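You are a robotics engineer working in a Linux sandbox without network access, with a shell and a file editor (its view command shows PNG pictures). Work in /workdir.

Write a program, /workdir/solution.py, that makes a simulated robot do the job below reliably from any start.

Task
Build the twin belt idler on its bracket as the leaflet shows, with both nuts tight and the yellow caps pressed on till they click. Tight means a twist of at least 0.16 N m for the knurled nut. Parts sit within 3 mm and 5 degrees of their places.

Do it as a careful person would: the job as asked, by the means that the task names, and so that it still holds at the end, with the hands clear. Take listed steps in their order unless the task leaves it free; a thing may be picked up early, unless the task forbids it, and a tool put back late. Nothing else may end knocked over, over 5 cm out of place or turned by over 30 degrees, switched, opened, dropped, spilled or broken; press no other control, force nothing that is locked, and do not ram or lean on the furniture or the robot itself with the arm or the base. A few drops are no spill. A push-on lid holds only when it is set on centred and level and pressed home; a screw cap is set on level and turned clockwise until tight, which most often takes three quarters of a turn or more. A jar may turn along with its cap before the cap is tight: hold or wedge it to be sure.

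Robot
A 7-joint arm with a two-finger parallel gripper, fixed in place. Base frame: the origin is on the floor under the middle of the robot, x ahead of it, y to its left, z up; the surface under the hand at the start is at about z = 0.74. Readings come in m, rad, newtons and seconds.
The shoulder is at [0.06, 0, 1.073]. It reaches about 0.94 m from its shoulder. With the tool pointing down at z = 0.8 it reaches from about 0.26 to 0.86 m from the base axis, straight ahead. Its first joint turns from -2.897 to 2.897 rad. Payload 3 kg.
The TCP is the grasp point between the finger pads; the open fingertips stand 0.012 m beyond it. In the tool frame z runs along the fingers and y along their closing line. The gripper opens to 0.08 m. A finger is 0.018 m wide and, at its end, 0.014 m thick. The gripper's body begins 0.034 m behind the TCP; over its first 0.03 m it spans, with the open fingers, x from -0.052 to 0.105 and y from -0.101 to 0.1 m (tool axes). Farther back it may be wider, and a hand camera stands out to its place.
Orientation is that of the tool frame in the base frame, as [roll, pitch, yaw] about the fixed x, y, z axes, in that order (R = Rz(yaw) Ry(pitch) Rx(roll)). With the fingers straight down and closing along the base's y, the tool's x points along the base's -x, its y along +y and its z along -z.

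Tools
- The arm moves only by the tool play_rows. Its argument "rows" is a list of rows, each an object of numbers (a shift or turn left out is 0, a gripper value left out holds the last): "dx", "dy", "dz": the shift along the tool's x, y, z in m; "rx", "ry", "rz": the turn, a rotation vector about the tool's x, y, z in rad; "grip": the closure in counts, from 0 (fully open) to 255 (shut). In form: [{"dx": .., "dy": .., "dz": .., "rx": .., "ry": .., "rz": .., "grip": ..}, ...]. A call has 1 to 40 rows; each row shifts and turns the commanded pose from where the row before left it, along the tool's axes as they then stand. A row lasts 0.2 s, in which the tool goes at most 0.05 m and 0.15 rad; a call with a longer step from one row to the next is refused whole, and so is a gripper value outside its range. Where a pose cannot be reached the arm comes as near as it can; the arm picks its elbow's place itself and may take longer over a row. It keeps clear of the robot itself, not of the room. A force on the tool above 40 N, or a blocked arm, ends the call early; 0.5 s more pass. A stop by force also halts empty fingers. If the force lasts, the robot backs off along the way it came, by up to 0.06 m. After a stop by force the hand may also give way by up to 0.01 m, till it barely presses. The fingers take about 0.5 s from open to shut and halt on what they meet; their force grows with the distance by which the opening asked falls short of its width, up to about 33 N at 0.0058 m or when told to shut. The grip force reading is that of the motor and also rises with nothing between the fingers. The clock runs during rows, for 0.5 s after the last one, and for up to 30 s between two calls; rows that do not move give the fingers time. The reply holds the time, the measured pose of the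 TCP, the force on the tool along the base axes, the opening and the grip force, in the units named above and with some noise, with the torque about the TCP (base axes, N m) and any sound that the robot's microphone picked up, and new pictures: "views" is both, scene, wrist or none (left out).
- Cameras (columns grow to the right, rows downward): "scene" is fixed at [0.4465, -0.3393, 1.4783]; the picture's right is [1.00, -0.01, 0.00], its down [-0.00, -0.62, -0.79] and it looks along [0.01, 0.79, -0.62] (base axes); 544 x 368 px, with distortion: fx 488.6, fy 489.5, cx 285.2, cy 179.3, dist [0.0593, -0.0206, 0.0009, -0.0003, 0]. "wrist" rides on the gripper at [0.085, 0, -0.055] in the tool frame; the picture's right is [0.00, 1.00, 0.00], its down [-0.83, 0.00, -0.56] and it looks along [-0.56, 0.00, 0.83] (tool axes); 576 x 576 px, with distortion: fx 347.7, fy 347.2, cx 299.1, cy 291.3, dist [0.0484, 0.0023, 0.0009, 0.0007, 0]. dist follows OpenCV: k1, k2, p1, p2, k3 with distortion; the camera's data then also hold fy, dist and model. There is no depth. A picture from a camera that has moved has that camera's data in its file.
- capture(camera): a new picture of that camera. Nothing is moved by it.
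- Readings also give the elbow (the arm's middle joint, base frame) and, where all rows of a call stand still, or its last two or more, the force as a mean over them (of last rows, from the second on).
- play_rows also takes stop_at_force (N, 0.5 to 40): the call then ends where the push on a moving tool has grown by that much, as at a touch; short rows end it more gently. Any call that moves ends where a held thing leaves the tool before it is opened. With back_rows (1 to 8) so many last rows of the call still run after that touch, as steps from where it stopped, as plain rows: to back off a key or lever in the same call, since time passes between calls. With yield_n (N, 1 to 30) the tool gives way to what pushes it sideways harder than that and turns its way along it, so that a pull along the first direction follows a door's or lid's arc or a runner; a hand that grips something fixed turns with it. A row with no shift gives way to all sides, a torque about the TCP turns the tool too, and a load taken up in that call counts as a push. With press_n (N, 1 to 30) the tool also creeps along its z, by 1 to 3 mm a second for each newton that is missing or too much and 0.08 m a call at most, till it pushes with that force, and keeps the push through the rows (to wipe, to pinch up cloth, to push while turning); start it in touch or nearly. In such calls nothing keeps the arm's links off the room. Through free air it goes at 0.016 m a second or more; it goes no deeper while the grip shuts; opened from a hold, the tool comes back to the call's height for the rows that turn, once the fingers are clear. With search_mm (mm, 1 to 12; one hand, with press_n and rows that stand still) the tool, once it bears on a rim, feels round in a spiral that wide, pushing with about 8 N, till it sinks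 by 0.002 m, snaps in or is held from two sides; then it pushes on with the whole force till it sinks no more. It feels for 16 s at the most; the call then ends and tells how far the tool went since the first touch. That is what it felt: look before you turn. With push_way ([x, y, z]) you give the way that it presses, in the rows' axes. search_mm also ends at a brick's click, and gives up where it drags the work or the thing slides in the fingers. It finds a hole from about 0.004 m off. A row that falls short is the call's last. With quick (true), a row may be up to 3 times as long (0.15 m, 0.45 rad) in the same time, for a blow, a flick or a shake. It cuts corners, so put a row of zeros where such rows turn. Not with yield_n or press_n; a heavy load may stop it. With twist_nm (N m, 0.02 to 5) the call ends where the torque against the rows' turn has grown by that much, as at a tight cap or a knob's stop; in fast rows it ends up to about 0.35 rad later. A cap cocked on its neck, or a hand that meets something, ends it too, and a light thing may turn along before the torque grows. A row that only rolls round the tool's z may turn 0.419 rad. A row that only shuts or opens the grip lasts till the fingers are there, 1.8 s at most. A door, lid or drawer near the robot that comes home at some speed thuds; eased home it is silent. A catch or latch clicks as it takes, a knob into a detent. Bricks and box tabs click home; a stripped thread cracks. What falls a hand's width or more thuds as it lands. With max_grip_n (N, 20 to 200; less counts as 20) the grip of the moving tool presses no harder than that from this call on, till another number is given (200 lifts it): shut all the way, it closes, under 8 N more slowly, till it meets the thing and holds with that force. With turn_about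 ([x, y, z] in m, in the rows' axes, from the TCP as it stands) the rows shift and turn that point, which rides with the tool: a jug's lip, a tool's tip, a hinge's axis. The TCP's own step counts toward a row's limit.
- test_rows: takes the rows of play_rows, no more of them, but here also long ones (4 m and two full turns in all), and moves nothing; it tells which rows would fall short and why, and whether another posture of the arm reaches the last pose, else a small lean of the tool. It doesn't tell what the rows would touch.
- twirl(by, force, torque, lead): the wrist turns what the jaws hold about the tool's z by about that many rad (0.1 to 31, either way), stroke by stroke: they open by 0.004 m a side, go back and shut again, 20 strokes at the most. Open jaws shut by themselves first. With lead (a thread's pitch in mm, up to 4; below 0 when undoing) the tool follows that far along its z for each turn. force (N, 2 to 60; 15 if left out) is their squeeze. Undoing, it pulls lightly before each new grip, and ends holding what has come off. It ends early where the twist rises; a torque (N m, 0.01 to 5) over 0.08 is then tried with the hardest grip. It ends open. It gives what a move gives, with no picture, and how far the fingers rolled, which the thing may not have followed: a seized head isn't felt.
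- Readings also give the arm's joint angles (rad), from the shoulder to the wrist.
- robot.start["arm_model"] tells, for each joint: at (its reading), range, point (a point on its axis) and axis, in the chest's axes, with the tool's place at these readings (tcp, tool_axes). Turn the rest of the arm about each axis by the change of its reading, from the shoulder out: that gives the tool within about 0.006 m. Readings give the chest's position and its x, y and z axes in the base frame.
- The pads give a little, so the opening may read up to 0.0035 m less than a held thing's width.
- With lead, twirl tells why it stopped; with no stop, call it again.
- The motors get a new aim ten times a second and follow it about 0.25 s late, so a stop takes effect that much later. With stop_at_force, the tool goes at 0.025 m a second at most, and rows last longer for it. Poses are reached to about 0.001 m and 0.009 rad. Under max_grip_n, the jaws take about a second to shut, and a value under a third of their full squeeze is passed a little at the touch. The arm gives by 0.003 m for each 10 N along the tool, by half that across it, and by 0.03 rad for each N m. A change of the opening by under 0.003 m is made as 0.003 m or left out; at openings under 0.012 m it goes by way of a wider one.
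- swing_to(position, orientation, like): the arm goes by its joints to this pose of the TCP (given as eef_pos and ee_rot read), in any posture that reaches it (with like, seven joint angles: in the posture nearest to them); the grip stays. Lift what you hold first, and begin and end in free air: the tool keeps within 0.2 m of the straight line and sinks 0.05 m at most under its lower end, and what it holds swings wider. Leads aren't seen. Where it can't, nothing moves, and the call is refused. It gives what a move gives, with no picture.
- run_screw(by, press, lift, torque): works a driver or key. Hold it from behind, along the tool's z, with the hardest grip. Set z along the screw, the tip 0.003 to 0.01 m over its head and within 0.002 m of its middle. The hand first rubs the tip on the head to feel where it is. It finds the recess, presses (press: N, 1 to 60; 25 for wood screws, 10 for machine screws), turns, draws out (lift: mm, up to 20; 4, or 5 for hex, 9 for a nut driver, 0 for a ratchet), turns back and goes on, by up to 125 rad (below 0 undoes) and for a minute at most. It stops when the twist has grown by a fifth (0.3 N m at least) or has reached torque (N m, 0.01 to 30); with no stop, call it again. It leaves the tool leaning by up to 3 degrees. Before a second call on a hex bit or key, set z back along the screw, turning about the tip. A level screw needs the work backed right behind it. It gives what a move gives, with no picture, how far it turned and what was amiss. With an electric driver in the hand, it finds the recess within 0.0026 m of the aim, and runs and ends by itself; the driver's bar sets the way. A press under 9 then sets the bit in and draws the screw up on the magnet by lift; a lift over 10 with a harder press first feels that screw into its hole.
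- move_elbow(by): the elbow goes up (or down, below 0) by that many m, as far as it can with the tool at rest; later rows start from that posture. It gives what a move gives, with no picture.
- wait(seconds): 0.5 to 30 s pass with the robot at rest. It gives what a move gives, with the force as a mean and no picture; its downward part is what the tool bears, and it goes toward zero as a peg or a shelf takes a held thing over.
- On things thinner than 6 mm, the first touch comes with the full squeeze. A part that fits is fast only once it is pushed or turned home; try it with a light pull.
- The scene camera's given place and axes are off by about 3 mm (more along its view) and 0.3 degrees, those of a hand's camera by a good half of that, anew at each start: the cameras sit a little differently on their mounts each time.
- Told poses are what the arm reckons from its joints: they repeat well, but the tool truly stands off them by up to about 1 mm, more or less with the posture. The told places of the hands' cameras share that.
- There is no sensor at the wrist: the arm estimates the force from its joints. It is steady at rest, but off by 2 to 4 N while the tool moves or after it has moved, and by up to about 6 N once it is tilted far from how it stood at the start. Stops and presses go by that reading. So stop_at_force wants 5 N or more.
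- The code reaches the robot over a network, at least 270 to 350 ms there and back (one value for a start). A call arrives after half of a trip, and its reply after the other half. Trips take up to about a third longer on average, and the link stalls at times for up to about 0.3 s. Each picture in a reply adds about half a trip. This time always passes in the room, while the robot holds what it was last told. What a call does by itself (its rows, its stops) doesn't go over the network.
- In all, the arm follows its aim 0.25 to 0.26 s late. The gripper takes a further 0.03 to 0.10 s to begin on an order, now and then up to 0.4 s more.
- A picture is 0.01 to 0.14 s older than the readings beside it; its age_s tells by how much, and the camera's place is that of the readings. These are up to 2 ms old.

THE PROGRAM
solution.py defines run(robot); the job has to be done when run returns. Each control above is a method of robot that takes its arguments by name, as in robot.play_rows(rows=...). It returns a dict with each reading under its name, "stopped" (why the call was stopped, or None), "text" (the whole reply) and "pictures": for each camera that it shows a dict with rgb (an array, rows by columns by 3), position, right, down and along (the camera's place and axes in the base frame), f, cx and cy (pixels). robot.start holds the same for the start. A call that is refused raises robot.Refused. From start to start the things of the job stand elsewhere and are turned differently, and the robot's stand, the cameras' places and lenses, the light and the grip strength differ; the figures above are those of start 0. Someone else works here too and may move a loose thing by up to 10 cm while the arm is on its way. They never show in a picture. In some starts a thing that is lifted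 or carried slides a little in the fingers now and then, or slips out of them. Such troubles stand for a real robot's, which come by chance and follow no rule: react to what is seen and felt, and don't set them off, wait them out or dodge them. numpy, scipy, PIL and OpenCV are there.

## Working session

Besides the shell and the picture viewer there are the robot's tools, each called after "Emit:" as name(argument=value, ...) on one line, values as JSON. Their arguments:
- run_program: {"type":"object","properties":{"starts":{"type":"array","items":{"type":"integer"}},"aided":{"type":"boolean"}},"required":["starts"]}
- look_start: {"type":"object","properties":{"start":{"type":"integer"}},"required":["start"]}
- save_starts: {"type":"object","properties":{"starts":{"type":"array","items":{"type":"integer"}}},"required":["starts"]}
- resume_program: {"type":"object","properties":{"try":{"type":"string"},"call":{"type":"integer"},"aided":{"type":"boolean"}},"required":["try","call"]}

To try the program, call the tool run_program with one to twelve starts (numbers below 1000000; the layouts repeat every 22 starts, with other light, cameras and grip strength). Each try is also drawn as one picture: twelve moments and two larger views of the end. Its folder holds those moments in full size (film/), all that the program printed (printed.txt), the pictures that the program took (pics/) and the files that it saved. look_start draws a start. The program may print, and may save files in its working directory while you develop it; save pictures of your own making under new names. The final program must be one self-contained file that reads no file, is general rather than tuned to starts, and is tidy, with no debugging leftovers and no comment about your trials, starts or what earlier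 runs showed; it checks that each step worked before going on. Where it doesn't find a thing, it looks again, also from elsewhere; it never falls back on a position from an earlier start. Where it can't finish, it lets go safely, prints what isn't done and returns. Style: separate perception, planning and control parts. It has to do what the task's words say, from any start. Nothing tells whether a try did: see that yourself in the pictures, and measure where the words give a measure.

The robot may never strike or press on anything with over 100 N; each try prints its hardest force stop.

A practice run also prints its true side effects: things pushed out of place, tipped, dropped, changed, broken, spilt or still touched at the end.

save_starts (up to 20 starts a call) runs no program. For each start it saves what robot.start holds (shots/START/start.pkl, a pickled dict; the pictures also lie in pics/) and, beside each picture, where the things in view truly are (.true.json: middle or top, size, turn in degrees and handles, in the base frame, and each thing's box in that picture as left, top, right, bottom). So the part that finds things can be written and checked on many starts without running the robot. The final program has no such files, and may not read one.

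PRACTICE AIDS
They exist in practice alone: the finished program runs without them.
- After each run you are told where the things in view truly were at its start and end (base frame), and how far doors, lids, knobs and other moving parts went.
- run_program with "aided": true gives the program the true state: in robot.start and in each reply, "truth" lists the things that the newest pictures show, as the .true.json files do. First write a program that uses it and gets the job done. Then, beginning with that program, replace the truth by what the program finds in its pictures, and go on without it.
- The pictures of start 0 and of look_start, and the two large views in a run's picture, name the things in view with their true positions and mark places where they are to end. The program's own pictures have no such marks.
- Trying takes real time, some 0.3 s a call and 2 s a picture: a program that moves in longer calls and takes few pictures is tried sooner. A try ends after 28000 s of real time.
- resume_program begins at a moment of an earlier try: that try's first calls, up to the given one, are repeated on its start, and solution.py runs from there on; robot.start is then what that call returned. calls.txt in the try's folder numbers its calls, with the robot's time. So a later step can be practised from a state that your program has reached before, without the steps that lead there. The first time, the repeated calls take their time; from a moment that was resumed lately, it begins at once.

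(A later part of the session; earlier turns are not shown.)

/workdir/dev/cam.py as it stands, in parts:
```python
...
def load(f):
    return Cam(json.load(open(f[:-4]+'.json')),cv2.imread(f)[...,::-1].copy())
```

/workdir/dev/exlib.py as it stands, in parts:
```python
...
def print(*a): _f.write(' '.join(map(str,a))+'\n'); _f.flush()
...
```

```bash
cd /workdir && tail -60 runs/024_start8/log.txt | cut -c1-330; cat dev/build.sh
```

```text
  #64 t289/369 9 {'stop_at_force': 8} [0.7792, -0.3395, 0.7791] F [-2.2, 0.0, 0.7] T -0.08 q7 -2.297 w 0.0344 0.0 
lower 0.1 []
  #65 t291/372 2 {'views': 'wrist'} [0.7792, -0.3397, 0.7795] F [-2.3, 1.3, 0.9] T -0.06 q7 -2.297 w 0.0211 23.2 
hold liner d [-0.2588 -0.5308  0.0737] tilt 0.000 score 0.79 px 1.9
  #66 t296/378 20 {'views': 'wrist'} [0.7358, 0.1433, 0.8144] F [-0.5, -0.6, 1.9] T -0.12 q7 -1.581 w 0.0211 22.4 
hold liner d [-0.6724  0.0792  0.4617] tilt 0.014 score 0.92 px 1.1
refit [-0.2619  0.3889 -0.4557] -0.0029 0.96
  #67 t298/380 4  [0.737, 0.1437, 0.8069] F [-0.5, -0.9, 1.5] T -0.15 q7 -1.576 w 0.0211 23.2 
  #68 t300/383 6 {'stop_at_force': 8} [0.7377, 0.1441, 0.789] F [-0.9, -0.8, 1.1] T 0.19 q7 -1.569 w 0.0211 22.7 
lower 0.2 []
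INSERT left liner 0 wind 5.88 release -4.0 reached -3.8 [-0.1714  0.0579  0.1959]
  #69 t302/385 2  [0.7378, 0.1441, 0.7891] F [-1.0, -0.7, 1.6] T 0.18 q7 -1.569 w 0.0341 0.0 
  #70 t304/386 7 {'views': 'wrist'} [0.7373, 0.1438, 0.872] F [0.0, 1.1, -0.1] T -0.19 q7 -1.646 w 0.0341 0.0 
SEAT left liner [-0.2996  0.1341 -0.6969] 0.98
TAKE left spacer [0.6313 0.4754 0.7492] lean 0.0 wind 3.14
  #71 t307/389 24 {'views': 'wrist'} [0.6817, 0.3181, 0.8716] F [-2.1, -0.5, 0.1] T 0.03 q7 -0.667 w 0.0371 0.1 ['out of reach, approached as far as the arm can: row 11 (row 11: joint 1 at its end (1 is at the shoulder); sho']
TROUBLE the arm did not get there (out of reach)
  #72 t311/391 13 {'views': 'wrist'} [0.6288, 0.2237, 0.9412] F [-0.1, 2.3, -0.5] T -0.17 q7 0.63 w 0.0797 0.1 
  #73 t313/392 4 {'views': 'wrist'} [0.6174, 0.2855, 0.9014] F [-0.4, 0.4, 0.8] T -0.16 q7 0.709 w 0.0797 0.0 
  #74 t315/394 4 {'views': 'wrist'} [0.5742, 0.3308, 0.9408] F [-0.5, -1.9, -0.1] T -0.02 q7 0.815 w 0.0797 0.0 
ROUND spacer [0.6817 0.3181 0.7412] (array([0.6313, 0.4758, 0.7525]), 'tilt 0.00 score 0.87')
  #75 t323/414 4 {'views': 'wrist'} [0.5997, 0.3716, 0.9409] F [0.1, 0.6, 0.9] T -0.04 q7 0.562 w 0.0797 0.1 
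  #76 t325/415 4 {'views': 'wrist'} [0.5765, 0.43, 0.9017] F [-1.0, 0.6, 1.1] T -0.1 q7 0.635 w 0.0797 0.1 
  #77 t326/417 4 {'views': 'wrist'} [0.5718, 0.4322, 0.9058] F [-0.4, 2.3, -1.4] T -0.34 q7 0.648 w 0.0797 0.0 ['out of reach, approached as far as the arm can: row 1 (row 1: joint 1 at its end (1 is at the shoulder); short']
TROUBLE the arm did not get there (out of reach)
  #78 t328/418 5 {'views': 'wrist'} [0.5414, 0.3278, 0.9406] F [0.3, -0.5, 1.3] T -0.17 q7 0.649 w 0.0797 0.1 
  #79 t331/420 4 {'views': 'wrist'} [0.5166, 0.3862, 0.9009] F [-4.5, 1.8, -0.3] T -0.08 q7 0.742 w 0.0797 0.0 
  #80 t332/422 4 {'views': 'wrist'} [0.4642, 0.4205, 0.9412] F [-0.4, 0.7, -1.1] T -0.25 q7 0.855 w 0.0797 0.0 
ROUND spacer [0.5718 0.4322 0.7412] (array([0.6319, 0.4758, 0.7524]), 'tilt 0.00 score 0.87')
  #81 t339/433 6 {'views': 'wrist'} [0.6016, 0.3714, 0.9409] F [-2.1, -0.4, -0.5] T -0.1 q7 0.56 w 0.0797 0.0 
  #82 t341/435 4 {'views': 'wrist'} [0.5764, 0.4299, 0.9015] F [-0.8, -0.1, -0.7] T -0.04 q7 0.634 w 0.0797 0.1 
  #83 t342/436 4 {'views': 'wrist'} [0.5714, 0.4323, 0.9056] F [2.7, 0.7, 0.0] T -0.12 q7 0.646 w 0.0797 0.0 ['out of reach, approached as far as the arm can: row 1 (row 1: joint 1 at its end (1 is at the shoulder); short']
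TROUBLE the arm did not get there (out of reach)
  #84 t344/437 5 {'views': 'wrist'} [0.5408, 0.3291, 0.9405] F [-1.2, 1.3, -1.2] T 0.02 q7 0.661 w 0.0797 0.1 
  #85 t346/439 4 {'views': 'wrist'} [0.5165, 0.3858, 0.9014] F [-1.1, 0.2, 0.0] T -0.13 q7 0.744 w 0.0797 0.0 
  #86 t348/440 4 {'views': 'wrist'} [0.464, 0.4201, 0.9409] F [0.5, 0.5, -0.9] T -0.06 q7 0.857 w 0.0797 0.0 
ROUND spacer [0.5714 0.4323 0.7412] (array([0.6318, 0.4757, 0.7526]), 'tilt 0.00 score 0.87')
  #87 t354/448 6 {'views': 'wrist'} [0.6012, 0.3721, 0.9411] F [-1.4, 0.6, -0.9] T -0.23 q7 0.559 w 0.0797 0.1 
  #88 t356/450 4 {'views': 'wrist'} [0.5761, 0.4297, 0.9009] F [-1.1, -0.7, 0.2] T -0.21 q7 0.635 w 0.0797 0.0 
  #89 t358/451 4 {'views': 'wrist'} [0.5718, 0.4321, 0.9048] F [1.3, 0.8, -1.0] T -0.09 q7 0.654 w 0.0797 0.0 ['out of reach, approached as far as the arm can: row 1 (row 1: joint 1 at its end (1 is at the shoulder); short']
TROUBLE the arm did not get there (out of reach)
  #90 t360/453 5 {'views': 'wrist'} [0.5416, 0.3278, 0.9418] F [0.2, 2.3, -0.4] T -0.11 q7 0.649 w 0.0797 0.0 
  #91 t362/454 4 {'views': 'wrist'} [0.5169, 0.3859, 0.9018] F [-0.6, 0.2, 1.9] T -0.15 q7 0.74 w 0.0797 0.1 
  #92 t364/456 4 {'views': 'wrist'} [0.4642, 0.42, 0.9415] F [-0.5, 1.2, 1.2] T -0.2 q7 0.857 w 0.0797 0.0 
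ROUND spacer [0.5718 0.4321 0.7412] (array([0.6321, 0.4758, 0.7519]), 'tilt 0.00 score 0.89')
  #93 t370/466 6 {'views': 'wrist'} [0.6013, 0.3718, 0.9412] F [-0.8, -0.3, 0.2] T -0.15 q7 0.564 w 0.0797 0.0 
  #94 t372/467 4 {'views': 'wrist'} [0.5767, 0.43, 0.901] F [0.2, 1.7, 0.3] T -0.23 q7 0.639 w 0.0797 0.1 
  #95 t373/469 4 {'views': 'wrist'} [0.574, 0.4318, 0.9038] F [1.4, -0.6, -1.2] T -0.32 q7 0.644 w 0.0797 0.0 ['out of reach, approached as far as the arm can: row 1 (row 1: joint 1 at its end (1 is at the shoulder); short']
TROUBLE the arm did not get there (out of reach)
  #96 t376/471 5 {'views': 'wrist'} [0.5436, 0.3278, 0.9408] F [0.6, 2.7, -0.1] T -0.1 q7 0.656 w 0.0797 0.1 
  #97 t377/472 4 {'views': 'wrist'} [0.5184, 0.3855, 0.9013] F [-0.1, 0.0, 0.5] T -0.05 q7 0.742 w 0.0797 0.0 
  #98 t379/474 4 {'views': 'wrist'} [0.4666, 0.4201, 0.9415] F [-2.2, -0.2, -0.1] T -0.11 q7 0.853 w 0.0797 0.0 
ROUND spacer [0.574  0.4318 0.7412] (array([0.6318, 0.4757, 0.7525]), 'tilt 0.00 score 0.86')
  #99 t386/486 6 {'views': 'wrist'} [0.6009, 0.3712, 0.9409] F [-0.6, 2.8, -0.8] T 0.01 q7 0.559 w 0.0797 0.0 
  #100 t388/487 4 {'views': 'wrist'} [0.5763, 0.4296, 0.9012] F [-0.7, 0.7, 0.3] T 0.09 q7 0.634 w 0.0797 0.0 
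  #101 t389/489 4 {'views': 'wrist'} [0.5717, 0.4326, 0.9054] F [0.3, 1.1, -1.1] T -0.01 q7 0.646 w 0.0797 0.0 ['out of reach, approached as far as the arm can: row 1 (row 1: joint 1 at its end (1 is at the shoulder); short']
TROUBLE the arm did not get there (out of reach)
IMPASSE the left spacer cannot be fitted
  #102 t391/490 3  [0.5716, 0.4326, 0.9398] F [-0.3, -1.1, -1.0] T -0.1 q7 0.639 w 0.0797 0.1 
  #103 t393/490 3  [0.5716, 0.4325, 0.9398] F [0.1, 0.8, -0.8] T 0.0 q7 0.637 w 0.0797 0.0 
#!/bin/bash
cd /workdir && cat src/*.py dev/proxy.py > solution.py && python3 -c "import ast;ast.parse(open('solution.py').read())"
```

```bash
cd /workdir && cat dev/proxy.py; python3 - <<'E'
import pickle,glob,numpy as np
L=pickle.load(open('runs/024_start8/log.pkl','rb'))
print(type(L),len(L)); 
e=L[5]; print(type(e), e.keys() if isinstance(e,dict) else [type(x) for x in e])
E
```

```text
# ---- development wrapper ----
import pickle as _pickle, time as _time, builtins as _bi, traceback as _tb
_W = globals().get("_W", 110); ALWAYS = globals().get("ALWAYS", False)
_logf = open('log.txt', 'w')
np.set_printoptions(precision=4, suppress=True, linewidth=220)
def dbg(*a):
    _logf.write(' '.join(map(str, a)) + '\n'); _logf.flush()
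class _Proxy:
    def __init__(s, r):
        s._r = r; s.start = r.start; s.Refused = r.Refused; s.log = [r.start]; s.t0 = _time.time()
    def __getattr__(s, name):
        f = getattr(s._r, name)
        def call(**kw):
            r = f(**kw); r['kw'] = {k: v for k, v in kw.items()}; s.log.append(r)
            std = ('clock', 'eef_pos', 'ee_rot', 'contact_force', 'mean force', 'torque', 'gripper_width', 'grip_force', 'joint angles', 'elbow', 'joints allow', 'chest', 'truth')
            ex = [l[:_W] for l in r['text'].split('\n') if not l.startswith(std)]
            if 'eef_pos' in r:
                dbg('  #%d' % (len(s.log) - 1), 't%.0f/%.0f' % (r['clock'], _time.time() - s.t0), len(kw.get('rows', ())), {k: v for k, v in kw.items() if k != 'rows'} or '', r['eef_pos'], 'F', r['contact_force'], 'T', r['torque'][2], 'q7', r['joint angles'][6], 'w', r['gripper_width'], r['grip_force'], ex or '')
            else:
                dbg('  #%d' % (len(s.log) - 1), name, kw)
            return r
        return call
_run = run
def run(robot):
    global _P
    _P = _Proxy(robot)
    try:
        _run(_P)
    except Exception:
        dbg(_tb.format_exc()); _bi.print(_tb.format_exc()[-150:])
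    finally:
        _pickle.dump(_P.log, open('log.pkl', 'wb'))
def tag(**kw):
    _P.log[-1].setdefault('tags', {}).update(kw)
<class 'list'> 104
<class 'dict'> dict_keys(['stopped', 'text', 'clock', 'eef_pos', 'ee_rot', 'contact_force', 'mean force', 'torque', 'gripper_width', 'grip_force', 'joint angles', 'elbow', "joints allow a turn about the tool's z of", 'chest position', 'chest axes', 'pictures', 'kw'])
```

```bash
cd /workdir && python3 - <<'E'
import pickle,glob,numpy as np
np.set_printoptions(precision=2,suppress=True,linewidth=200)
L=pickle.load(open('runs/024_start8/log.pkl','rb'))
for j in L[0]['arm_model']['joints'] if 'joints' in L[0]['arm_model'] else L[0]['arm_model']: print(j)
for i,e in enumerate(L[:80]):
    if i%2==0 or i>68: print(i,np.array(e['joint angles']),np.array(e['elbow']),np.array(e['eef_pos']))
print(L[71]['text'])
E
```

```text
at
range
point
axis
slides
tcp
tool_axes
0 [ 0.32 -0.53  0.02  2.6   0.01  1.06  0.33] [-0.02 -0.03  1.39] [0.41 0.13 1.07]
2 [ 0.04  0.54 -0.    1.81  0.    0.8  -0.77] [0.29 0.01 1.3 ] [0.71 0.03 0.88]
4 [ 0.35  0.57 -0.27  1.79  0.2   0.81  0.77] [0.29 0.06 1.3 ] [0.71 0.07 0.88]
6 [ 0.02  0.14 -0.28  2.09  0.05  0.91 -0.03] [ 0.18 -0.02  1.38] [ 0.61 -0.14  1.  ]
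8 [ 0.38  0.14  0.02  2.09 -0.01  0.92  0.01] [0.18 0.05 1.37] [0.58 0.22 1.  ]
10 [ 0.19  1.09  0.39  1.29 -0.87  0.27 -2.6 ] [0.36 0.09 1.15] [0.78 0.41 0.82]
12 [ 0.22  1.2   0.35  1.21 -0.88  0.23 -2.59] [0.37 0.1  1.12] [0.78 0.41 0.77]
14 [ 0.15  0.89  0.36  1.48 -0.87  0.29 -2.46] [0.35 0.07 1.21] [0.77 0.37 0.88]
16 [ 0.36  0.65  0.04  1.46 -0.02  1.03 -0.07] [0.3  0.09 1.27] [0.72 0.27 0.94]
18 [ 0.53  0.65  0.04  1.46 -0.02  1.03  0.09] [0.28 0.13 1.28] [0.67 0.38 0.94]
20 [ 0.21  1.13  0.36  1.26 -0.85  0.26 -2.61] [0.37 0.1  1.14] [0.78 0.41 0.8 ]
22 [ 0.23  1.2   0.34  1.21 -0.86  0.24 -2.6 ] [0.37 0.1  1.12] [0.78 0.41 0.77]
24 [ 0.4   0.78 -0.28  1.81 -1.14  0.11 -1.48] [0.32 0.09 1.24] [0.74 0.14 0.79]
26 [ 0.42  0.81 -0.29  1.79 -1.15  0.1  -1.45] [0.33 0.09 1.23] [0.74 0.15 0.78]
28 [-0.65  1.13  0.32  1.18 -0.66  0.31 -2.76] [ 0.33 -0.17  1.14] [ 0.84 -0.33  0.83]
30 [-0.63  1.25  0.3   1.09 -0.66  0.27 -2.77] [ 0.34 -0.17  1.1 ] [ 0.84 -0.33  0.78]
32 [-0.59  0.87  0.28  1.49 -0.68  0.25 -2.62] [ 0.32 -0.14  1.22] [ 0.82 -0.26  0.89]
34 [-0.28  0.66 -0.17  1.45  0.12  1.04 -0.15] [ 0.31 -0.09  1.27] [ 0.72 -0.29  0.94]
36 [-0.14  0.67 -0.14  1.44  0.1   1.04  0.03] [ 0.32 -0.05  1.27] [ 0.76 -0.17  0.94]
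38 [-0.35  1.14 -0.15  0.71  0.14  1.31 -0.04] [ 0.36 -0.12  1.13] [ 0.79 -0.32  0.9 ]
40 [-0.53  1.26  0.15  0.95 -0.86  0.24 -2.32] [ 0.35 -0.15  1.09] [ 0.87 -0.35  0.82]
42 [-0.51  1.42  0.15  0.79 -0.84  0.24 -2.34] [ 0.35 -0.15  1.04] [ 0.87 -0.35  0.77]
44 [ 1.59  1.31 -1.16  2.41 -0.53 -0.38 -1.1 ] [0.13 0.31 1.12] [0.58 0.15 0.78]
46 [ 1.58  1.35 -1.13  2.39 -0.51 -0.37 -1.09] [0.13 0.32 1.11] [0.58 0.15 0.77]
48 [ 1.36 -0.19 -1.23  2.52 -0.28  0.7   0.07] [ 0.13 -0.05  1.39] [0.51 0.06 0.94]
50 [ 1.59 -0.17 -1.2   2.52 -0.25  0.7   0.31] [ 0.14 -0.02  1.39] [0.48 0.18 0.94]
52 [ 2.37 -1.04 -2.09  1.95 -0.78  1.07 -2.04] [ 0.32 -0.15  1.2 ] [0.58 0.14 0.79]
54 [ 2.4  -1.09 -2.14  1.92 -0.82  1.04 -2.03] [ 0.33 -0.15  1.18] [0.58 0.14 0.76]
56 [ 2.55 -0.9  -2.21  2.33 -2.31  1.23 -0.72] [ 0.33 -0.1   1.23] [0.58 0.15 0.77]
58 [ 2.35 -0.66 -1.95  2.42 -2.08  1.12 -0.84] [ 0.27 -0.1   1.3 ] [0.58 0.15 0.87]
60 [ 1.93 -0.62 -1.69  2.44 -0.88  0.84  0.61] [ 0.2  -0.15  1.33] [0.51 0.13 0.9 ]
62 [ 1.94 -1.32 -2.1   1.41 -1.68  0.62 -2.32] [ 0.24 -0.27  1.11] [ 0.78 -0.34  0.83]
64 [ 1.98 -1.4  -2.15  1.34 -1.74  0.58 -2.3 ] [ 0.25 -0.26  1.08] [ 0.78 -0.34  0.78]
66 [ 2.42 -1.16 -2.06  1.85 -1.98  0.87 -1.58] [ 0.34 -0.15  1.16] [0.74 0.14 0.81]
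68 [ 2.45 -1.2  -2.09  1.81 -2.02  0.86 -1.57] [ 0.34 -0.14  1.15] [0.74 0.14 0.79]
69 [ 2.45 -1.2  -2.09  1.81 -2.02  0.86 -1.57] [ 0.34 -0.14  1.15] [0.74 0.14 0.79]
70 [ 2.37 -1.08 -1.98  1.89 -1.86  0.91 -1.65] [ 0.32 -0.15  1.19] [0.74 0.14 0.87]
71 [ 2.86 -1.52 -1.58  1.4  -1.69  1.79 -0.67] [ 0.39 -0.01  1.09] [0.68 0.32 0.87]
72 [ 2.37 -1.43 -1.5   1.86 -1.42  1.6   0.63] [ 0.34 -0.16  1.12] [0.63 0.22 0.94]
73 [ 2.51 -1.41 -1.59  1.82 -1.43  1.51  0.71] [ 0.36 -0.12  1.12] [0.62 0.29 0.9 ]
74 [ 2.56 -1.36 -1.54  1.86 -1.36  1.54  0.81] [ 0.36 -0.1   1.14] [0.57 0.33 0.94]
75 [ 2.72 -1.38 -1.55  1.68 -1.38  1.57  0.56] [ 0.38 -0.05  1.13] [0.6  0.37 0.94]
76 [ 2.86 -1.41 -1.63  1.62 -1.41  1.51  0.64] [ 0.38 -0.01  1.12] [0.58 0.43 0.9 ]
77 [ 2.86 -1.42 -1.6   1.63 -1.43  1.53  0.65] [ 0.38 -0.01  1.12] [0.57 0.43 0.91]
78 [ 2.52 -1.38 -1.51  1.97 -1.37  1.55  0.65] [ 0.36 -0.12  1.14] [0.54 0.33 0.94]
79 [ 2.66 -1.42 -1.58  1.93 -1.44  1.51  0.74] [ 0.38 -0.07  1.12] [0.52 0.39 0.9 ]
clock: 307.2
eef_pos: [0.6817, 0.3181, 0.8716]
ee_rot: [3.14, -0.277, -1.381]
contact_force: [-2.1, -0.5, 0.1]
torque: [0.4, 0.09, 0.03]
gripper_width: 0.0371
grip_force: 0.1
joint angles: [2.857, -1.524, -1.581, 1.396, -1.691, 1.789, -0.667]
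elbow: [0.3861, -0.0101, 1.087]
out of reach, approached as far as the arm can: row 11 (row 11: joint 1 at its end (1 is at the shoulder); short by 0.008 m and 0.052 rad)
joints allow a turn about the tool's z of: [2.618, -2.967]
chest position: [0.0002, -0.0001, 1.0731]
chest axes: [[1.0, 0.0, 0.0], [0.0, 1.0, 0.0], [0.0, 0.0, 1.0]]
```

```bash
cd /workdir && python3 - <<'E'
import pickle,glob,numpy as np
np.set_printoptions(precision=2,suppress=True,linewidth=200)
for f in sorted(glob.glob('runs/02[0-4]_*/log.pkl')):
    L=pickle.load(open(f,'rb'))
    Q=np.array([e['joint angles'] for e in L if 'joint angles' in e])
    print(f[5:-8],len(Q),Q.min(0),Q.max(0))
E
```

```text
020_start109 59 [ 0.78  0.79  0.07  1.51 -0.24  0.83 -0.33] [ 0.92  0.81  0.24  1.52 -0.07  0.85  0.49]
021_start1 74 [ 0.07 -0.27  0.01  0.98 -1.26  0.09 -2.81] [1.28 1.38 0.72 2.55 0.   1.5  0.99]
021_start2 74 [ 0.08 -0.25 -0.27  0.87 -0.99  0.09 -2.85] [1.37 1.29 0.62 2.33 0.21 1.49 1.44]
021_start3 74 [ 0.13 -0.21 -0.21  0.99 -1.04  0.1  -2.78] [1.32 1.31 0.63 2.54 0.15 1.5  0.94]
021_start5 76 [-0.58 -0.12 -1.95  0.92 -0.64 -0.16 -3.11] [1.64 1.25 0.53 2.55 0.89 1.45 0.85]
021_start6 71 [ 0.07 -0.25 -0.09  1.   -1.09  0.1  -2.81] [1.29 1.3  0.64 2.52 0.05 1.51 0.94]
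021_start7 71 [ 0.23  0.   -0.68  0.9  -0.75  0.06 -2.97] [1.66 1.37 0.38 2.31 0.53 1.52 1.66]
022_start117 185 [ 0.27 -0.43 -1.55  0.89 -0.77 -0.58 -3.32] [2.76 1.38 0.46 2.54 0.88 1.5  1.19]
022_start119 169 [-0.8  -0.09 -0.76  0.9  -1.09 -0.58 -3.17] [0.89 1.24 0.65 2.51 0.53 1.43 0.74]
022_start121 153 [ 0.19 -0.36 -1.01  1.   -1.18 -0.57 -3.06] [1.77 1.14 0.52 2.5  0.53 1.52 1.37]
022_start122 317 [-0.09 -0.58  0.02  1.04 -2.81 -0.02 -2.7 ] [1.21 1.29 0.99 2.67 0.01 1.51 1.89]
022_start123 164 [ 0.18 -0.21 -1.04  0.87 -1.24 -0.57 -3.09] [1.75 1.35 0.53 2.5  0.45 1.51 1.15]
022_start124 317 [ 0.02 -0.31 -0.25  1.02 -2.86 -0.2  -2.81] [1.4  1.18 0.89 2.42 0.18 1.5  1.8 ]
023_start1 313 [-0.24 -0.27 -0.53  0.96 -2.15 -0.51 -2.78] [1.36 1.41 0.99 2.55 1.14 1.64 1.03]
023_start2 516 [-2.31 -1.36 -0.27  0.89 -2.23  0.01 -2.64] [1.32 1.31 2.43 3.04 1.09 1.5  1.44]
023_start5 175 [-0.78 -0.12 -0.66  0.87 -2.18 -0.36 -2.86] [0.84 1.37 0.7  2.55 0.63 1.52 0.85]
024_start3 443 [ 0.14 -0.21 -1.39  1.   -1.18 -0.45 -3.55] [2.41 1.29 0.55 2.6  0.92 1.5  1.51]
024_start6 319 [-0.23 -0.25 -0.64  0.86 -2.67 -0.5  -2.95] [1.87 1.33 0.98 2.52 0.5  1.52 2.09]
024_start7 418 [ 0.41 -0.02 -1.58  0.67 -2.19 -0.4  -3.41] [2.82 1.36 0.37 2.48 1.95 1.75 1.66]
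024_start8 104 [-0.65 -1.52 -2.22  0.71 -2.31 -0.38 -2.77] [2.86 1.42 0.39 2.6  0.27 1.79 0.86]
```

```bash
cd /workdir && python3 - <<'E'
import pickle,glob,numpy as np
np.set_printoptions(precision=2,suppress=True,linewidth=200)
L=pickle.load(open('runs/022_start124/log.pkl','rb'))
m=L[0]['arm_model']
print(np.array(m['range']).tolist())
for i,e in enumerate(L[:75]):
    if i>8: print(i,np.array(e['joint angles']),np.array(e['eef_pos']), 'OUT' if 'out of reach' in e['text'] else '')
Q=np.array([e['joint angles'] for e in L[75:]]);print(Q.min(0),Q.max(0))
E
grep -l "out of reach" runs/0*/log.txt | tr '\n' ' '
```

```text
[[-2.86234, 2.86234], [-1.72788, 1.72788], [-2.86234, 2.86234], [0.10472, 3.03687], [-2.86234, 2.86234], [-0.57596, 3.12414], [-3.64774, 2.07694]]
9 [ 1.22  0.32  0.27  1.85 -0.1   0.98  0.07] [0.13 0.62 1.  ] 
10 [ 0.95  1.07  0.47  1.37 -1.04  0.28 -2.48] [0.23 0.79 0.82] 
11 [ 1.    1.18  0.42  1.28 -1.07  0.24 -2.45] [0.23 0.79 0.77] 
12 [ 1.    1.18  0.42  1.28 -1.07  0.24 -2.45] [0.23 0.79 0.77] 
13 [ 1.01  0.81  0.02  1.69 -1.22  0.34 -1.46] [0.42 0.62 0.8 ] 
14 [ 1.02  0.82  0.01  1.68 -1.22  0.33 -1.45] [0.42 0.62 0.79] 
15 [ 1.03  0.85 -0.    1.66 -1.24  0.33 -1.42] [0.42 0.62 0.78] 
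16 [ 1.03  0.85 -0.    1.66 -1.24  0.33 -1.43] [0.42 0.62 0.78] 
17 [ 0.96  0.66  0.1   1.77 -1.1   0.42 -1.6 ] [0.42 0.62 0.87] 
18 [ 0.94  0.59  0.04  1.74 -0.04  0.81 -0.04] [0.43 0.56 0.87] 
19 [ 1.04  0.59  0.07  1.75 -0.06  0.81  0.1 ] [0.36 0.6  0.87] 
20 [ 0.87  0.98  0.38  1.5  -1.06  0.19 -2.4 ] [0.31 0.74 0.82] 
21 [ 0.93  1.08  0.31  1.42 -1.1   0.14 -2.35] [0.31 0.74 0.77] 
22 [ 0.93  1.08  0.31  1.42 -1.1   0.14 -2.35] [0.31 0.74 0.77] 
23 [ 0.3   0.87  0.36  1.84 -1.02 -0.07 -2.71] [0.55 0.49 0.8 ] 
24 [ 0.32  0.88  0.34  1.83 -1.02 -0.08 -2.71] [0.55 0.49 0.79] 
25 [ 0.35  0.9   0.3   1.81 -1.03 -0.11 -2.69] [0.55 0.49 0.78] 
26 [ 0.34  0.91  0.32  1.81 -1.03 -0.1  -2.7 ] [0.55 0.49 0.78] 
27 [ 0.12  0.75  0.59  1.92 -0.96  0.08 -2.81] [0.55 0.49 0.87] 
28 [ 0.76  0.53 -0.04  1.85  0.02  0.76 -0.08] [0.54 0.42 0.88] 
29 [ 0.86  0.53 -0.01  1.85  0.    0.76  0.06] [0.49 0.48 0.87] 
30 [ 0.02  0.89  0.29  1.64 -0.82  0.07 -2.65] [0.78 0.26 0.83] 
31 [ 0.08  1.    0.21  1.57 -0.84  0.   -2.61] [0.78 0.26 0.78] 
32 [ 0.08  1.    0.21  1.57 -0.84  0.   -2.61] [0.78 0.26 0.78] 
33 [ 1.13  0.78 -0.14  1.74 -1.09  0.2  -1.61] [0.42 0.62 0.81] 
34 [ 1.13  0.79 -0.15  1.73 -1.09  0.2  -1.59] [0.42 0.62 0.81] 
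35 [ 1.15  0.83 -0.17  1.7  -1.11  0.18 -1.56] [0.42 0.62 0.79] 
36 [ 1.15  0.83 -0.17  1.7  -1.11  0.18 -1.55] [0.42 0.62 0.79] 
37 [ 1.06  0.65 -0.05  1.8  -1.01  0.28 -1.73] [0.42 0.62 0.87] 
38 [ 1.06  0.59 -0.09  1.74  0.07  0.81 -0.1 ] [0.43 0.56 0.88] 
39 [ 1.19  0.59 -0.09  1.75  0.07  0.81  0.02] [0.36 0.6  0.88] 
40 [ 0.25  0.73 -0.04  1.89 -0.84 -0.11 -2.38] [0.72 0.23 0.83] 
41 [ 0.35  0.86 -0.16  1.82 -0.82 -0.2  -2.33] [0.72 0.23 0.78] 
42 [ 0.35  0.86 -0.16  1.82 -0.82 -0.2  -2.33] [0.72 0.23 0.78] 
43 [ 0.45  0.79  0.21  1.88 -0.92 -0.11 -2.63] [0.55 0.49 0.81] 
44 [ 0.48  0.8   0.18  1.87 -0.91 -0.13 -2.62] [0.55 0.49 0.81] 
45 [ 0.53  0.84  0.12  1.85 -0.91 -0.17 -2.6 ] [0.55 0.49 0.79] 
46 [ 0.51  0.84  0.13  1.85 -0.92 -0.16 -2.61] [0.55 0.49 0.79] 
47 [ 0.28  0.69  0.41  1.94 -0.91  0.01 -2.69] [0.55 0.49 0.87] 
48 [ 0.84  0.53 -0.13  1.85  0.09  0.76 -0.12] [0.54 0.42 0.88] 
49 [ 0.96  0.53 -0.13  1.85  0.09  0.77  0.01] [0.49 0.48 0.88] 
50 [ 1.39  0.75  0.12  1.66 -0.11  0.74  0.06] [0.11 0.68 0.81] 
51 [ 1.4   0.85  0.11  1.63 -0.13  0.67  0.07] [0.11 0.68 0.76] 
52 [ 1.4   0.85  0.1   1.63 -0.13  0.67  0.07] [0.11 0.68 0.76] 
53 [ 1.01  0.73 -0.05  1.53  0.04  0.88 -0.02] [0.46 0.59 0.86] 
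54 [ 1.01  0.75 -0.05  1.53  0.04  0.87 -0.02] [0.46 0.59 0.86] 
55 [ 1.01  0.84 -0.04  1.51  0.04  0.79 -0.02] [0.46 0.59 0.81] 
56 [ 1.    0.84 -0.04  1.51  0.04  0.79 -0.02] [0.46 0.59 0.81] 
57 [ 1.    0.73 -0.04  1.53  0.03  0.89 -0.02] [0.46 0.59 0.87] 
58 [ 0.98  0.54 -0.07  1.8   0.05  0.81 -0.09] [0.46 0.52 0.89] 
59 [ 1.07  0.54 -0.04  1.8   0.03  0.81  0.05] [0.39 0.56 0.89] 
60 [ 1.32  0.68  0.09  1.78 -0.09  0.68  0.05] [0.16 0.65 0.81] 
61 [ 1.33  0.79  0.08  1.75 -0.11  0.6   0.07] [0.16 0.65 0.76] 
62 [ 1.33  0.79  0.08  1.75 -0.11  0.6   0.07] [0.16 0.65 0.76] 
63 [ 0.94  0.71 -0.1   1.58  0.08  0.85 -0.04] [0.52 0.53 0.86] 
64 [ 0.94  0.72 -0.09  1.58  0.09  0.85 -0.05] [0.52 0.53 0.86] 
65 [ 0.93  0.81 -0.08  1.57  0.09  0.77 -0.05] [0.52 0.53 0.81] 
66 [ 0.93  0.81 -0.08  1.57  0.09  0.77 -0.05] [0.52 0.53 0.81] 
67 [ 0.93  0.7  -0.08  1.59  0.07  0.86 -0.04] [0.52 0.53 0.87] 
68 [ 0.88  0.52 -0.09  1.85  0.07  0.79 -0.1 ] [0.51 0.46 0.89] 
69 [ 0.98  0.51 -0.07  1.85  0.04  0.79  0.04] [0.45 0.51 0.89] 
70 [ 1.38  0.99  0.11  1.21 -0.12  0.94  0.05] [0.15 0.75 0.81] 
71 [ 1.38  1.09  0.11  1.17 -0.13  0.89  0.06] [0.15 0.75 0.76] 
72 [ 1.38  1.09  0.11  1.17 -0.13  0.89  0.06] [0.15 0.75 0.76] 
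73 [ 1.01  0.73 -0.04  1.53  0.04  0.87 -0.02] [0.46 0.59 0.86] 
74 [ 1.01  0.75 -0.04  1.53  0.04  0.87 -0.02] [0.46 0.59 0.86] 
[ 0.03  0.02 -0.17  1.33 -2.86  0.18 -2.74] [1.3  1.05 0.89 2.42 0.18 1.05 1.8 ]
runs/017_start119/log.txt runs/022_start117/log.txt runs/022_start119/log.txt runs/022_start121/log.txt runs/022_start123/log.txt runs/023_start1/log.txt runs/023_start2/log.txt runs/023_start5/log.txt runs/024_start8/log.txt 
```

```bash
cd /workdir && python3 - <<'E'
import pickle,glob,numpy as np
np.set_printoptions(precision=2,suppress=True,linewidth=200)
for r in ('022_start124','022_start122'):
    L=pickle.load(open(f'runs/{r}/log.pkl','rb'))
    idx=[i for i,e in enumerate(L) if e['joint angles'][4]<-1.6]
    show=sorted(set(j for i in idx for j in range(i-2,i+3)))
    for i in show:
        e=L[i];print(i,np.array(e['joint angles']),np.array(e['eef_pos']), np.array(e['ee_rot']),'OUT' if 'out of reach' in e['text'] else '')
    print()
E
grep -n "TAKE\|INSERT" runs/022_start124/log.txt | cut -c1-110; grep -h "out of reach" runs/023*/log.txt runs/017*/log.txt| cut -c1-260
```

```text
140 [ 0.92  0.48 -0.01  1.79  0.01  0.87 -0.07] [0.46 0.52 0.92] [ 3.14  0.   -2.17] 
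141 [ 1.02  0.49  0.02  1.79 -0.01  0.87  0.07] [0.39 0.56 0.92] [ 3.14  0.   -2.17] 
142 [ 1.06  0.64 -0.15  1.78 -1.8   0.18 -1.03] [0.46 0.59 0.87] [-3.14 -0.81  0.59] 
143 [ 1.06  0.75 -0.15  1.71 -1.96  0.2  -0.85] [0.46 0.59 0.82] [-3.14 -0.81  0.59] 
144 [ 1.06  0.75 -0.15  1.71 -1.96  0.2  -0.85] [0.46 0.59 0.82] [-3.14 -0.81  0.59] 
145 [ 0.37  0.7   0.57  2.13 -2.86  0.41 -0.64] [0.36 0.49 0.77] [-3.14 -0.81  1.01] 
146 [ 0.33  0.76  0.6   2.12 -2.86  0.45 -0.69] [0.36 0.49 0.76] [-3.14 -0.81  1.01] 
147 [ 0.33  0.76  0.6   2.12 -2.86  0.45 -0.69] [0.36 0.49 0.76] [-3.14 -0.81  1.01] 
148 [ 0.29  0.46  0.65  2.18 -2.71  0.24 -0.7 ] [0.36 0.49 0.87] [-3.14 -0.81  1.01] 
149 [ 0.4   0.02  0.49  2.42 -0.02  0.7  -0.11] [0.37 0.38 0.94] [-3.14 -0.   -2.13] 
150 [ 0.48  0.16  0.53  2.39 -0.14  0.62  0.1 ] [0.32 0.43 0.9 ] [-3.14 -0.   -2.13] 

140 [ 0.55  0.53  0.41  1.78 -0.26  0.89  0.09] [0.46 0.52 0.92] [-3.14 -0.   -2.16] 
141 [ 0.65  0.53  0.43  1.78 -0.27  0.89  0.23] [0.39 0.56 0.92] [ 3.14 -0.   -2.16] 
142 [ 0.48  0.75  0.44  1.71 -2.23  0.1  -1.25] [0.46 0.59 0.87] [ 3.14 -0.81  0.99] 
143 [ 0.44  0.87  0.51  1.67 -2.38  0.17 -1.18] [0.46 0.59 0.82] [ 3.14 -0.81  0.99] 
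144 [ 0.43  0.88  0.51  1.67 -2.39  0.17 -1.17] [0.46 0.59 0.82] [ 3.14 -0.81  1.  ] 
145 [ 0.21  0.78  0.7   2.15 -2.79  0.45 -0.83] [0.36 0.49 0.77] [-3.14 -0.8   1.01] 
146 [ 0.22  0.81  0.69  2.13 -2.81  0.47 -0.83] [0.36 0.49 0.76] [-3.14 -0.8   1.01] 
147 [ 0.22  0.81  0.69  2.13 -2.81  0.47 -0.83] [0.36 0.49 0.76] [-3.14 -0.8   1.01] 
148 [ 0.17  0.5   0.76  2.2  -2.63  0.27 -0.84] [0.36 0.49 0.87] [-3.14 -0.8   1.01] 
149 [ 0.23  0.02  0.67  2.42 -0.01  0.7  -0.12] [0.36 0.38 0.94] [ 3.14  0.   -2.12] 
150 [ 0.33  0.18  0.68  2.39 -0.2   0.62  0.14] [0.32 0.43 0.9 ] [ 3.14  0.   -2.12] 

12:TAKE left rubber mount [0.2321 0.7928 0.7477] lean 0.6 wind 6.28
24:INSERT left rubber mount 0 wind 5.68 release -8.0 reached -7.9 [-0.1071  0.3042  0.0508]
33:TAKE right rubber mount [0.3079 0.7444 0.7476] lean 0.6 wind 6.28
45:INSERT right rubber mount 0 wind 6.58 release -8.0 reached -7.4 [ 0.0878 -0.3972  0.5524]
54:TAKE left liner [0.7766 0.2604 0.7479] lean 0.6 wind 6.38
66:INSERT left liner 0 wind 5.78 release -4.0 reached -3.6 [0.0027 0.025  0.4104]
75:TAKE right liner [0.7265 0.2275 0.7479] lean 0.6 wind 6.28
87:INSERT right liner 0 wind 6.48 release -4.0 reached -3.8 [-0.3042  0.0169  0.2463]
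96:TAKE left spacer [0.1124 0.6796 0.7478] lean 0.0 wind 3.14
108:INSERT left spacer 0 wind 3.14 release 30.0 reached 31.0 [-0.5568  0.084   1.008 ]
117:TAKE right spacer [0.1631 0.6474 0.7477] lean 0.0 wind 3.14
129:INSERT right spacer 0 wind 3.14 release 29.0 reached 29.3 [-0.0935  0.2845  0.2552]
138:TAKE left bearing [0.1487 0.7512 0.7478] lean 0.0 wind 3.14
150:INSERT left bearing 0 wind 3.14 release 30.0 reached 30.7 [-0.3314  0.45    0.7035]
159:TAKE right bearing [0.2011 0.718  0.7477] lean 0.0 wind 3.14
171:INSERT right bearing 0 wind 3.14 release 30.0 reached 30.7 [-0.1416  0.1572  0.7007]
180:TAKE left tube [0.2139 0.6151 0.7478] lean 0.0 wind 3.14
192:INSERT left tube 0 wind 3.14 release 28.0 reached 28.4 [-0.4894 -0.0723  0.3664]
201:TAKE right tube [0.2603 0.5856 0.7477] lean 0.0 wind 3.14
213:INSERT right tube 0 wind 3.14 release 28.0 reached 27.8 [-0.2689 -0.0022 -0.2142]
222:TAKE left plain pulley [0.6732 0.3957 0.7479] lean 0.0 wind 3.14
234:INSERT left plain pulley 0 wind 3.14 release 11.0 reached 11.5 [0.0201 0.4689 0.5211]
243:TAKE right ribbed pulley [0.7223 0.3206 0.7478] lean 0.0 wind 3.14
255:INSERT right ribbed pulley 0 wind 3.14 release 11.0 reached 11.1 [ 0.3435 -0.1951  0.0901]
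264:TAKE left bearing [0.2534 0.6847 0.7476] lean 0.0 wind 3.14
276:INSERT left bearing 0 wind 3.14 release 43.0 reached 42.8 [-0.1053  0.1344 -0.1586]
305:TAKE left bearing [0.3057 0.6514 0.7476] lean 0.0 wind 3.14
317:INSERT left bearing 0 wind 3.14 release 43.0 reached 43.6 [-0.2969  0.4993  0.5705]
326:TAKE right bearing [0.3643 0.4892 0.7397] lean 0.0 wind 3.14
338:INSERT right bearing 0 wind 3.14 release 43.0 reached 43.4 [-0.1877  0.5719  0.4319]
347:TAKE left shield [0.6517 0.28   0.7478] lean 0.0 wind 3.14
359:INSERT left shield 0 wind 3.14 release 44.0 reached 44.5 [-0.4754  0.1525  0.4995]
368:TAKE right shield [0.6051 0.3516 0.7477] lean 0.0 wind 3.14
380:INSERT right shield 0 wind 3.14 release 44.0 reached 43.9 [-0.287  0.318 -0.135]
389:TAKE left nut [0.5713 0.2674 0.7479] lean 0.0 wind 3.14
401:INSERT left nut 0 wind 3.14 release 65.1 reached 65.0 [-0.1665  0.5644 -0.0476]
450:TAKE right nut [0.5363 0.3211 0.7479] lean 0.0 wind 3.14
462:INSERT right nut 0 wind 3.14 release 65.1 reached 63.7 [-0.6033  0.2377 -1.4363]
511:TAKE left cap [0.6359 0.1687 0.7479] lean 0.0 wind 3.14
523:INSERT left cap 0 wind 3.14 release 70.0 reached 70.0 [0.0297 0.1107 0.0465]
537:TAKE right cap [0.6059 0.2146 0.7478] lean 0.0 wind 3.14
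549:INSERT right cap 0 wind 3.14 release 70.0 reached 69.7 [ 0.3781  0.2332 -0.2528]
TROUBLE the arm did not get there (out of reach)
TROUBLE the arm did not get there (out of reach)
  #160 t777/808 8 {'views': 'wrist'} [0.1542, 0.2442, 0.9397] F [-1.0, 0.4, 0.2] T -0.03 q7 -0.866 w 0.0801 0.1 ["out of reach, approached as far as the arm can: row 6 (row 6: the arm would meet the robot's body; short by 0."]
TROUBLE the arm did not get there (out of reach)
  #161 t778/810 5 {'views': 'wrist'} [0.1542, 0.244, 0.9399] F [-1.3, 0.3, 0.3] T -0.04 q7 -0.864 w 0.0801 0.0 ["out of reach, approached as far as the arm can: row 1 (row 1: the arm would meet the robot's body; short by 0."]
TROUBLE the arm did not get there (out of reach)
  #162 t779/811 5 {'views': 'wrist'} [0.1542, 0.244, 0.9399] F [-1.3, 0.3, 0.3] T -0.04 q7 -0.864 w 0.0801 0.1 ["out of reach, approached as far as the arm can: row 1 (row 1: the arm would meet the robot's body; short by 0."]
TROUBLE the arm did not get there (out of reach)
IMPASSE the arm did not get there (out of reach)
TROUBLE the arm did not get there (out of reach)
TROUBLE the arm did not get there (out of reach)
    raise Trouble(f"the arm did not get there ({arm.reading['stopped'] or 'out of reach'})")
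```

```bash
cd /workdir && grep -v "^  #\|^lower\|^refit" runs/024_start7/log.txt | cut -c1-200 | sed -n 14,62p; cat dev/e5.py; cat dev/tags.py
```

```text
hover [ 0.6136  1.2812 -0.3525] 0.83
PARK Pose(tcp=array([0.3322, 0.4935, 0.7618]), heading=np.float64(6.749903443907796), lean=np.float64(0.7694011165644962)) 0.7694011165644962
ROUND rubber mount [0.3321 0.493  0.7408] (array([0.3377, 0.4963, 0.7505]), 'tilt 0.00 score 0.81')
TAKE left rubber mount [0.3041 0.7976 0.7487] lean 0.6 wind 6.28
hover [0.4468 4.3729 0.0877] 0.00
TROUBLE the rubber mount is no longer where it was
ROUND rubber mount [0.3035 0.7957 0.7408] (array([0.2392, 0.8549, 0.7597]), 'tilt 0.00 score 0.78')
ROUND rubber mount [0.2392 0.8549 0.7408] (array([0.2393, 0.8546, 0.7592]), 'tilt 0.00 score 0.80')
TAKE left rubber mount [0.2393 0.8546 0.7488] lean 0.6 wind 6.28
hover [-0.2131 -0.3614  0.015 ] 0.81
hold rubber mount d [-0.1872 -0.0206  0.2245] tilt 0.000 score 0.60 px 0.3
hold rubber mount d [-1.3859 -0.1605  1.4003] tilt -0.011 score 0.74 px 1.1
INSERT left rubber mount 0 wind 5.68 release -8.0 reached -8.0 [ 0.3865  0.1503 -0.031 ]
SEAT left rubber mount [-0.686   0.1114  0.8232] 0.93
TAKE left liner [0.8094 0.2843 0.7488] lean 0.6 wind 6.28
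hover [ 0.6453  0.8674 -0.0084] 0.79
hold liner d [ 0.0511 -0.2265  0.0319] tilt 0.000 score 0.80 px 0.8
TROUBLE 
ROUND liner [0.629  0.4411 0.7408] (array([0.6204, 0.3777, 0.7584]), 'tilt 1.30 score 0.56')
ROUND liner [0.6204 0.3777 0.7408] (array([0.6202, 0.3779, 0.7588]), 'tilt 1.29 score 0.58')
RESCUE Pose(tcp=array([0.6287, 0.3803, 0.7691]), heading=np.float64(6.5900625055286595), lean=np.float64(-0.5)) 6.000670392372671
hover [ 3.1811 -0.9378 -0.0585] 0.01
TROUBLE the liner is no longer where it was
ROUND liner [0.6287 0.3803 0.7408] (array([0.6204, 0.378 , 0.7587]), 'tilt 1.30 score 0.56')
RESCUE Pose(tcp=array([0.6288, 0.3808, 0.769 ]), heading=np.float64(6.590547699797914), lean=np.float64(-0.5)) 6.000670060577419
hover [ 2.5946 -0.0194  0.0294] 0.01
TROUBLE the liner is no longer where it was
ROUND liner [0.6288 0.3808 0.7408] (array([0.6206, 0.3787, 0.757 ]), 'tilt 1.41 score 0.45')
ROUND liner [0.5787 0.4082 0.7408] (array([0.6198, 0.3775, 0.7586]), 'tilt 1.30 score 0.60')
ROUND liner [0.6198 0.3775 0.7408] (array([0.6204, 0.3778, 0.7584]), 'tilt 1.29 score 0.59')
RESCUE Pose(tcp=array([0.6288, 0.3804, 0.7686]), heading=np.float64(6.59011264250427), lean=np.float64(-0.5)) 6.000670216842024
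hover [0.5022 0.1493 0.0273] 0.01
TROUBLE the liner is no longer where it was
ROUND liner [0.6288 0.3804 0.7408] (array([0.6206, 0.3781, 0.7579]), 'tilt 1.29 score 0.59')
RESCUE Pose(tcp=array([0.6292, 0.3805, 0.7682]), heading=np.float64(6.490147964259979), lean=np.float64(-0.5)) 5.900896380641792
hover [-0.0163  0.2297  0.0909] 0.00
TROUBLE the liner is no longer where it was
ROUND liner [0.6292 0.3805 0.7408] (array([0.6206, 0.3782, 0.758 ]), 'tilt 1.31 score 0.57')
RESCUE Pose(tcp=array([0.6286, 0.3807, 0.7681]), heading=np.float64(6.590470461844707), lean=np.float64(-0.36)) 6.0004628736888055
hover [-1.7395 -0.6614 -0.1006] 0.13
TROUBLE the liner is no longer where it was
IMPASSE the left liner cannot be fitted
TAKE left spacer [0.1047 0.7454 0.7488] lean 0.0 wind 3.14
hover [-1.2009  0.2957 -0.0702] 0.78
hold spacer d [-0.8783 -0.3808 -0.2371] tilt 0.000 score 0.76 px 3.1
TROUBLE 
ROUND spacer [0.139  0.73   0.7408] (array([0.1008, 0.7479, 0.7537]), 'tilt 0.00 score 0.80')
TAKE left spacer [0.1008 0.7479 0.7488] lean 0.0 wind 3.14
hover [-0.2301 -0.1934  0.0281] 0.78
# forced drops, each followed by the recovery; the part is then fitted as usual (left side only)
def run(robot):
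    job=Job(robot); job.get_ready(); arm=job.arm; bench=job.bench
    rng=np.random.default_rng(int(abs(job.mount[0])*1e9)); side=rng.integers(2)
    STEPS[:]=STEPS[side::2]+STEPS[1-side::2]
    real=job.set_on; state={}
    def set_on(step):
        if step in state: return real(step)
        state[step]=1
        heading = bench.place_heading(step, job.hold)[1]
        goal=job.hold.pose(bench.bracket.point(0, step.y, step.entry + 12 * MM), heading)
        way=steps_through([arm.pose]+bench.route(arm.pose,goal,arm.opening,job.hold)[:-1],0.04,0.12)[:36]
        k=rng.integers(2,len(way)); rows,tcp,axes=[],arm.aim_tcp,arm.aim_axes; way=way[:k+2]
        for pose in way:
            rows.append(row((pose.tcp - tcp) @ axes, Rotation.from_matrix(axes.T @ pose.axes).as_rotvec())); tcp, axes = pose.tcp, pose.axes
        rows[k].update(grip_row(step.kind.width+.012)); arm.pose=way[-1]; arm.play(rows+[STILL]*3)
        raise Trouble('')
    job.set_on=set_on
    globals()['print']=lambda *a:None
    for step in STEPS[:10]:
        try: job.fit(step)
        except Impasse as e:
            dbg('IMPASSE',e); _bi.print(e); job.withdraw()
            if abs(step.y)==STUD_Y: break
    job.withdraw()
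from lib import *
import re
# tags.py run kind[,kind] [name-filter] [cols] [size]
ims=[]
for f in sorted(glob.glob('runs/'+sys.argv[1]+'/log.pkl')):
    L=pickle.load(open(f,'rb')); m=np.array(re.search(r'calib \[(.*?)\]',open(f[:-3]+'txt').read())[1].split(),float)*MM
    for i,r in enumerate(L):
        t=r.get('tags',{})
        if t.get('kind') in sys.argv[2].split(',') and re.search(sys.argv[3],t['name']):
            k=[k for k in KINDS if k.name==t['name']][0]; v=mkview(r,m); p=Part(k,t['foot'],axes=t['axes'],among=t.get('among',()),squash=t.get('squash',0))
            ims.append(crop(v,p,size=int(sys.argv[5]),label='%s #%d %.2f'%(f.split('start')[1][:-8],i,likeness(v,p))))
montage(ims[:60],int(sys.argv[4]))
```

```bash
cd /workdir && python3 dev/tags.py 024_start7 hover,stray 'liner|cap' 8 150; grep -v "^  #\|^lower\|^refit" runs/024_start7/log.txt | cut -c1-160 | grep -A40 "TAKE left cap" | head -44
```

```text
TAKE left cap [0.6974 0.1593 0.7486] lean 0.0 wind 3.14
hover [1.3708 1.0514 0.0605] 0.86
hold cap d [-0.7647  0.2072 -0.2404] tilt 0.000 score 0.63 px 2.6
TROUBLE 
OVER left cap [ 0.1509  0.0613 -1.1779] 0.00
ROUND cap [0.4957 0.5227 0.7408] (array([0.4785, 0.4335, 0.7478]), 'tilt 3.13 score 0.95')
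ROUND cap [0.4785 0.4335 0.7408] (array([0.4789, 0.4334, 0.7476]), 'tilt 3.13 score 0.95')
RESCUE Pose(tcp=array([0.4777, 0.4322, 0.7568]), heading=np.float64(3.9023478480590796), lean=np.float64(-0.5)) 3.0998864541819384
hover [0.7226 1.0706 0.1321] 0.92
PARK Pose(tcp=array([0.3801, 0.4639, 0.7558]), heading=np.float64(2.3499034439077953), lean=np.float64(0.9)) 2.6508331953820603
ROUND cap [0.3807 0.4643 0.7408] (array([0.3915, 0.4515, 0.7479]), 'tilt 0.00 score 0.82')
TAKE left cap [0.6561 0.1957 0.7487] lean 0.0 wind 3.14
hover [ 1.4131  0.7245 -0.005 ] 0.86
hold cap d [-0.5226 -0.2553 -0.2105] tilt 0.000 score 0.67 px 2.1
TROUBLE the arm did not get there (stopped in row 11: the held thing left the tool; the commanded pose is now the measured one)
ROUND cap [0.5162 0.4755 0.7408] (array([0.5132, 0.4116, 0.748 ]), 'tilt 3.13 score 0.95')
ROUND cap [0.5132 0.4116 0.7408] (array([0.5128, 0.4108, 0.7493]), 'tilt 3.13 score 0.94')
RESCUE Pose(tcp=array([0.5114, 0.4099, 0.7585]), heading=np.float64(3.7368154490016634), lean=np.float64(-0.5)) 2.99962008490569
hover [ 0.1595  0.6176 -0.2092] 0.91
PARK Pose(tcp=array([0.3072, 0.5065, 0.7558]), heading=np.float64(5.999903443907796), lean=np.float64(0.9)) 2.6301962876009277
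ROUND cap [0.3072 0.5073 0.7408] (array([0.3119, 0.5016, 0.7528]), 'tilt 0.08 score 0.58')
RESCUE Pose(tcp=array([0.3115, 0.5015, 0.7633]), heading=np.float64(3.005557444562681), lean=np.float64(-0.08000000000000007)) 1.899594167444095
hover [ 0.2638  3.7006 -0.1266] 0.64
PARK Pose(tcp=array([0.3072, 0.5065, 0.7592]), heading=np.float64(3.1583107903180023), lean=np.float64(-0.024565911960939216)) -0.024565911960939216
ROUND cap [0.3082 0.5068 0.7408] (array([0.3051, 0.5047, 0.7526]), 'tilt 0.00 score 0.61')
RESCUE Pose(tcp=array([0.3053, 0.5048, 0.7631]), heading=np.float64(3.3187116744869622), lean=np.float64(0.05999999999999994)) 2.200259675177412
hover [-0.0932  2.9304 -0.0675] 0.61
PARK Pose(tcp=array([0.3072, 0.5065, 0.7591]), heading=np.float64(3.1583107903180023), lean=np.float64(0.05800007339503632)) 0.05800007339503632
ROUND cap [0.307  0.506  0.7408] (array([0.3062, 0.504 , 0.7511]), 'tilt 0.00 score 0.60')
RESCUE Pose(tcp=array([0.3063, 0.504 , 0.7616]), heading=np.float64(3.2164555298389654), lean=np.float64(0.05999999999999994)) 2.100277371005011
hover [ 0.4407  1.9544 -0.1365] 0.65
PARK Pose(tcp=array([0.3072, 0.5065, 0.7594]), heading=np.float64(3.1583107903180023), lean=np.float64(0.05600036064731294)) 0.05600036064731294
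ROUND cap [0.3076 0.5071 0.7408] (array([0.3068, 0.5021, 0.7516]), 'tilt 0.08 score 0.64')
RESCUE Pose(tcp=array([0.3064, 0.502 , 0.7621]), heading=np.float64(3.2140872028480727), lean=np.float64(-0.08000000000000007)) 2.0996285950834204
hover [-0.2398  2.2868 -0.068 ] 0.62
PARK Pose(tcp=array([0.3072, 0.5065, 0.7593]), heading=np.float64(3.1583107903180023), lean=np.float64(-0.006794428710688354)) -0.006794428710688354
ROUND cap [0.3077 0.5071 0.7408] (array([0.3068, 0.5065, 0.7499]), 'tilt 1.47 score 0.70')
RESCUE Pose(tcp=array([0.3109, 0.5063, 0.7584]), heading=np.float64(6.213327325909495), lean=np.float64(-0.5)) 5.102689496043351
hover [0.6604 0.9914 0.0906] 0.42
PARK Pose(tcp=array([0.3072, 0.5065, 0.7558]), heading=np.float64(5.999903443907796), lean=np.float64(0.9)) 0.9661493949272277
ROUND cap [0.307  0.5067 0.7408] (array([0.3142, 0.5037, 0.7489]), 'tilt 0.00 score 0.81')
IMPASSE the cap does not stay upright
```

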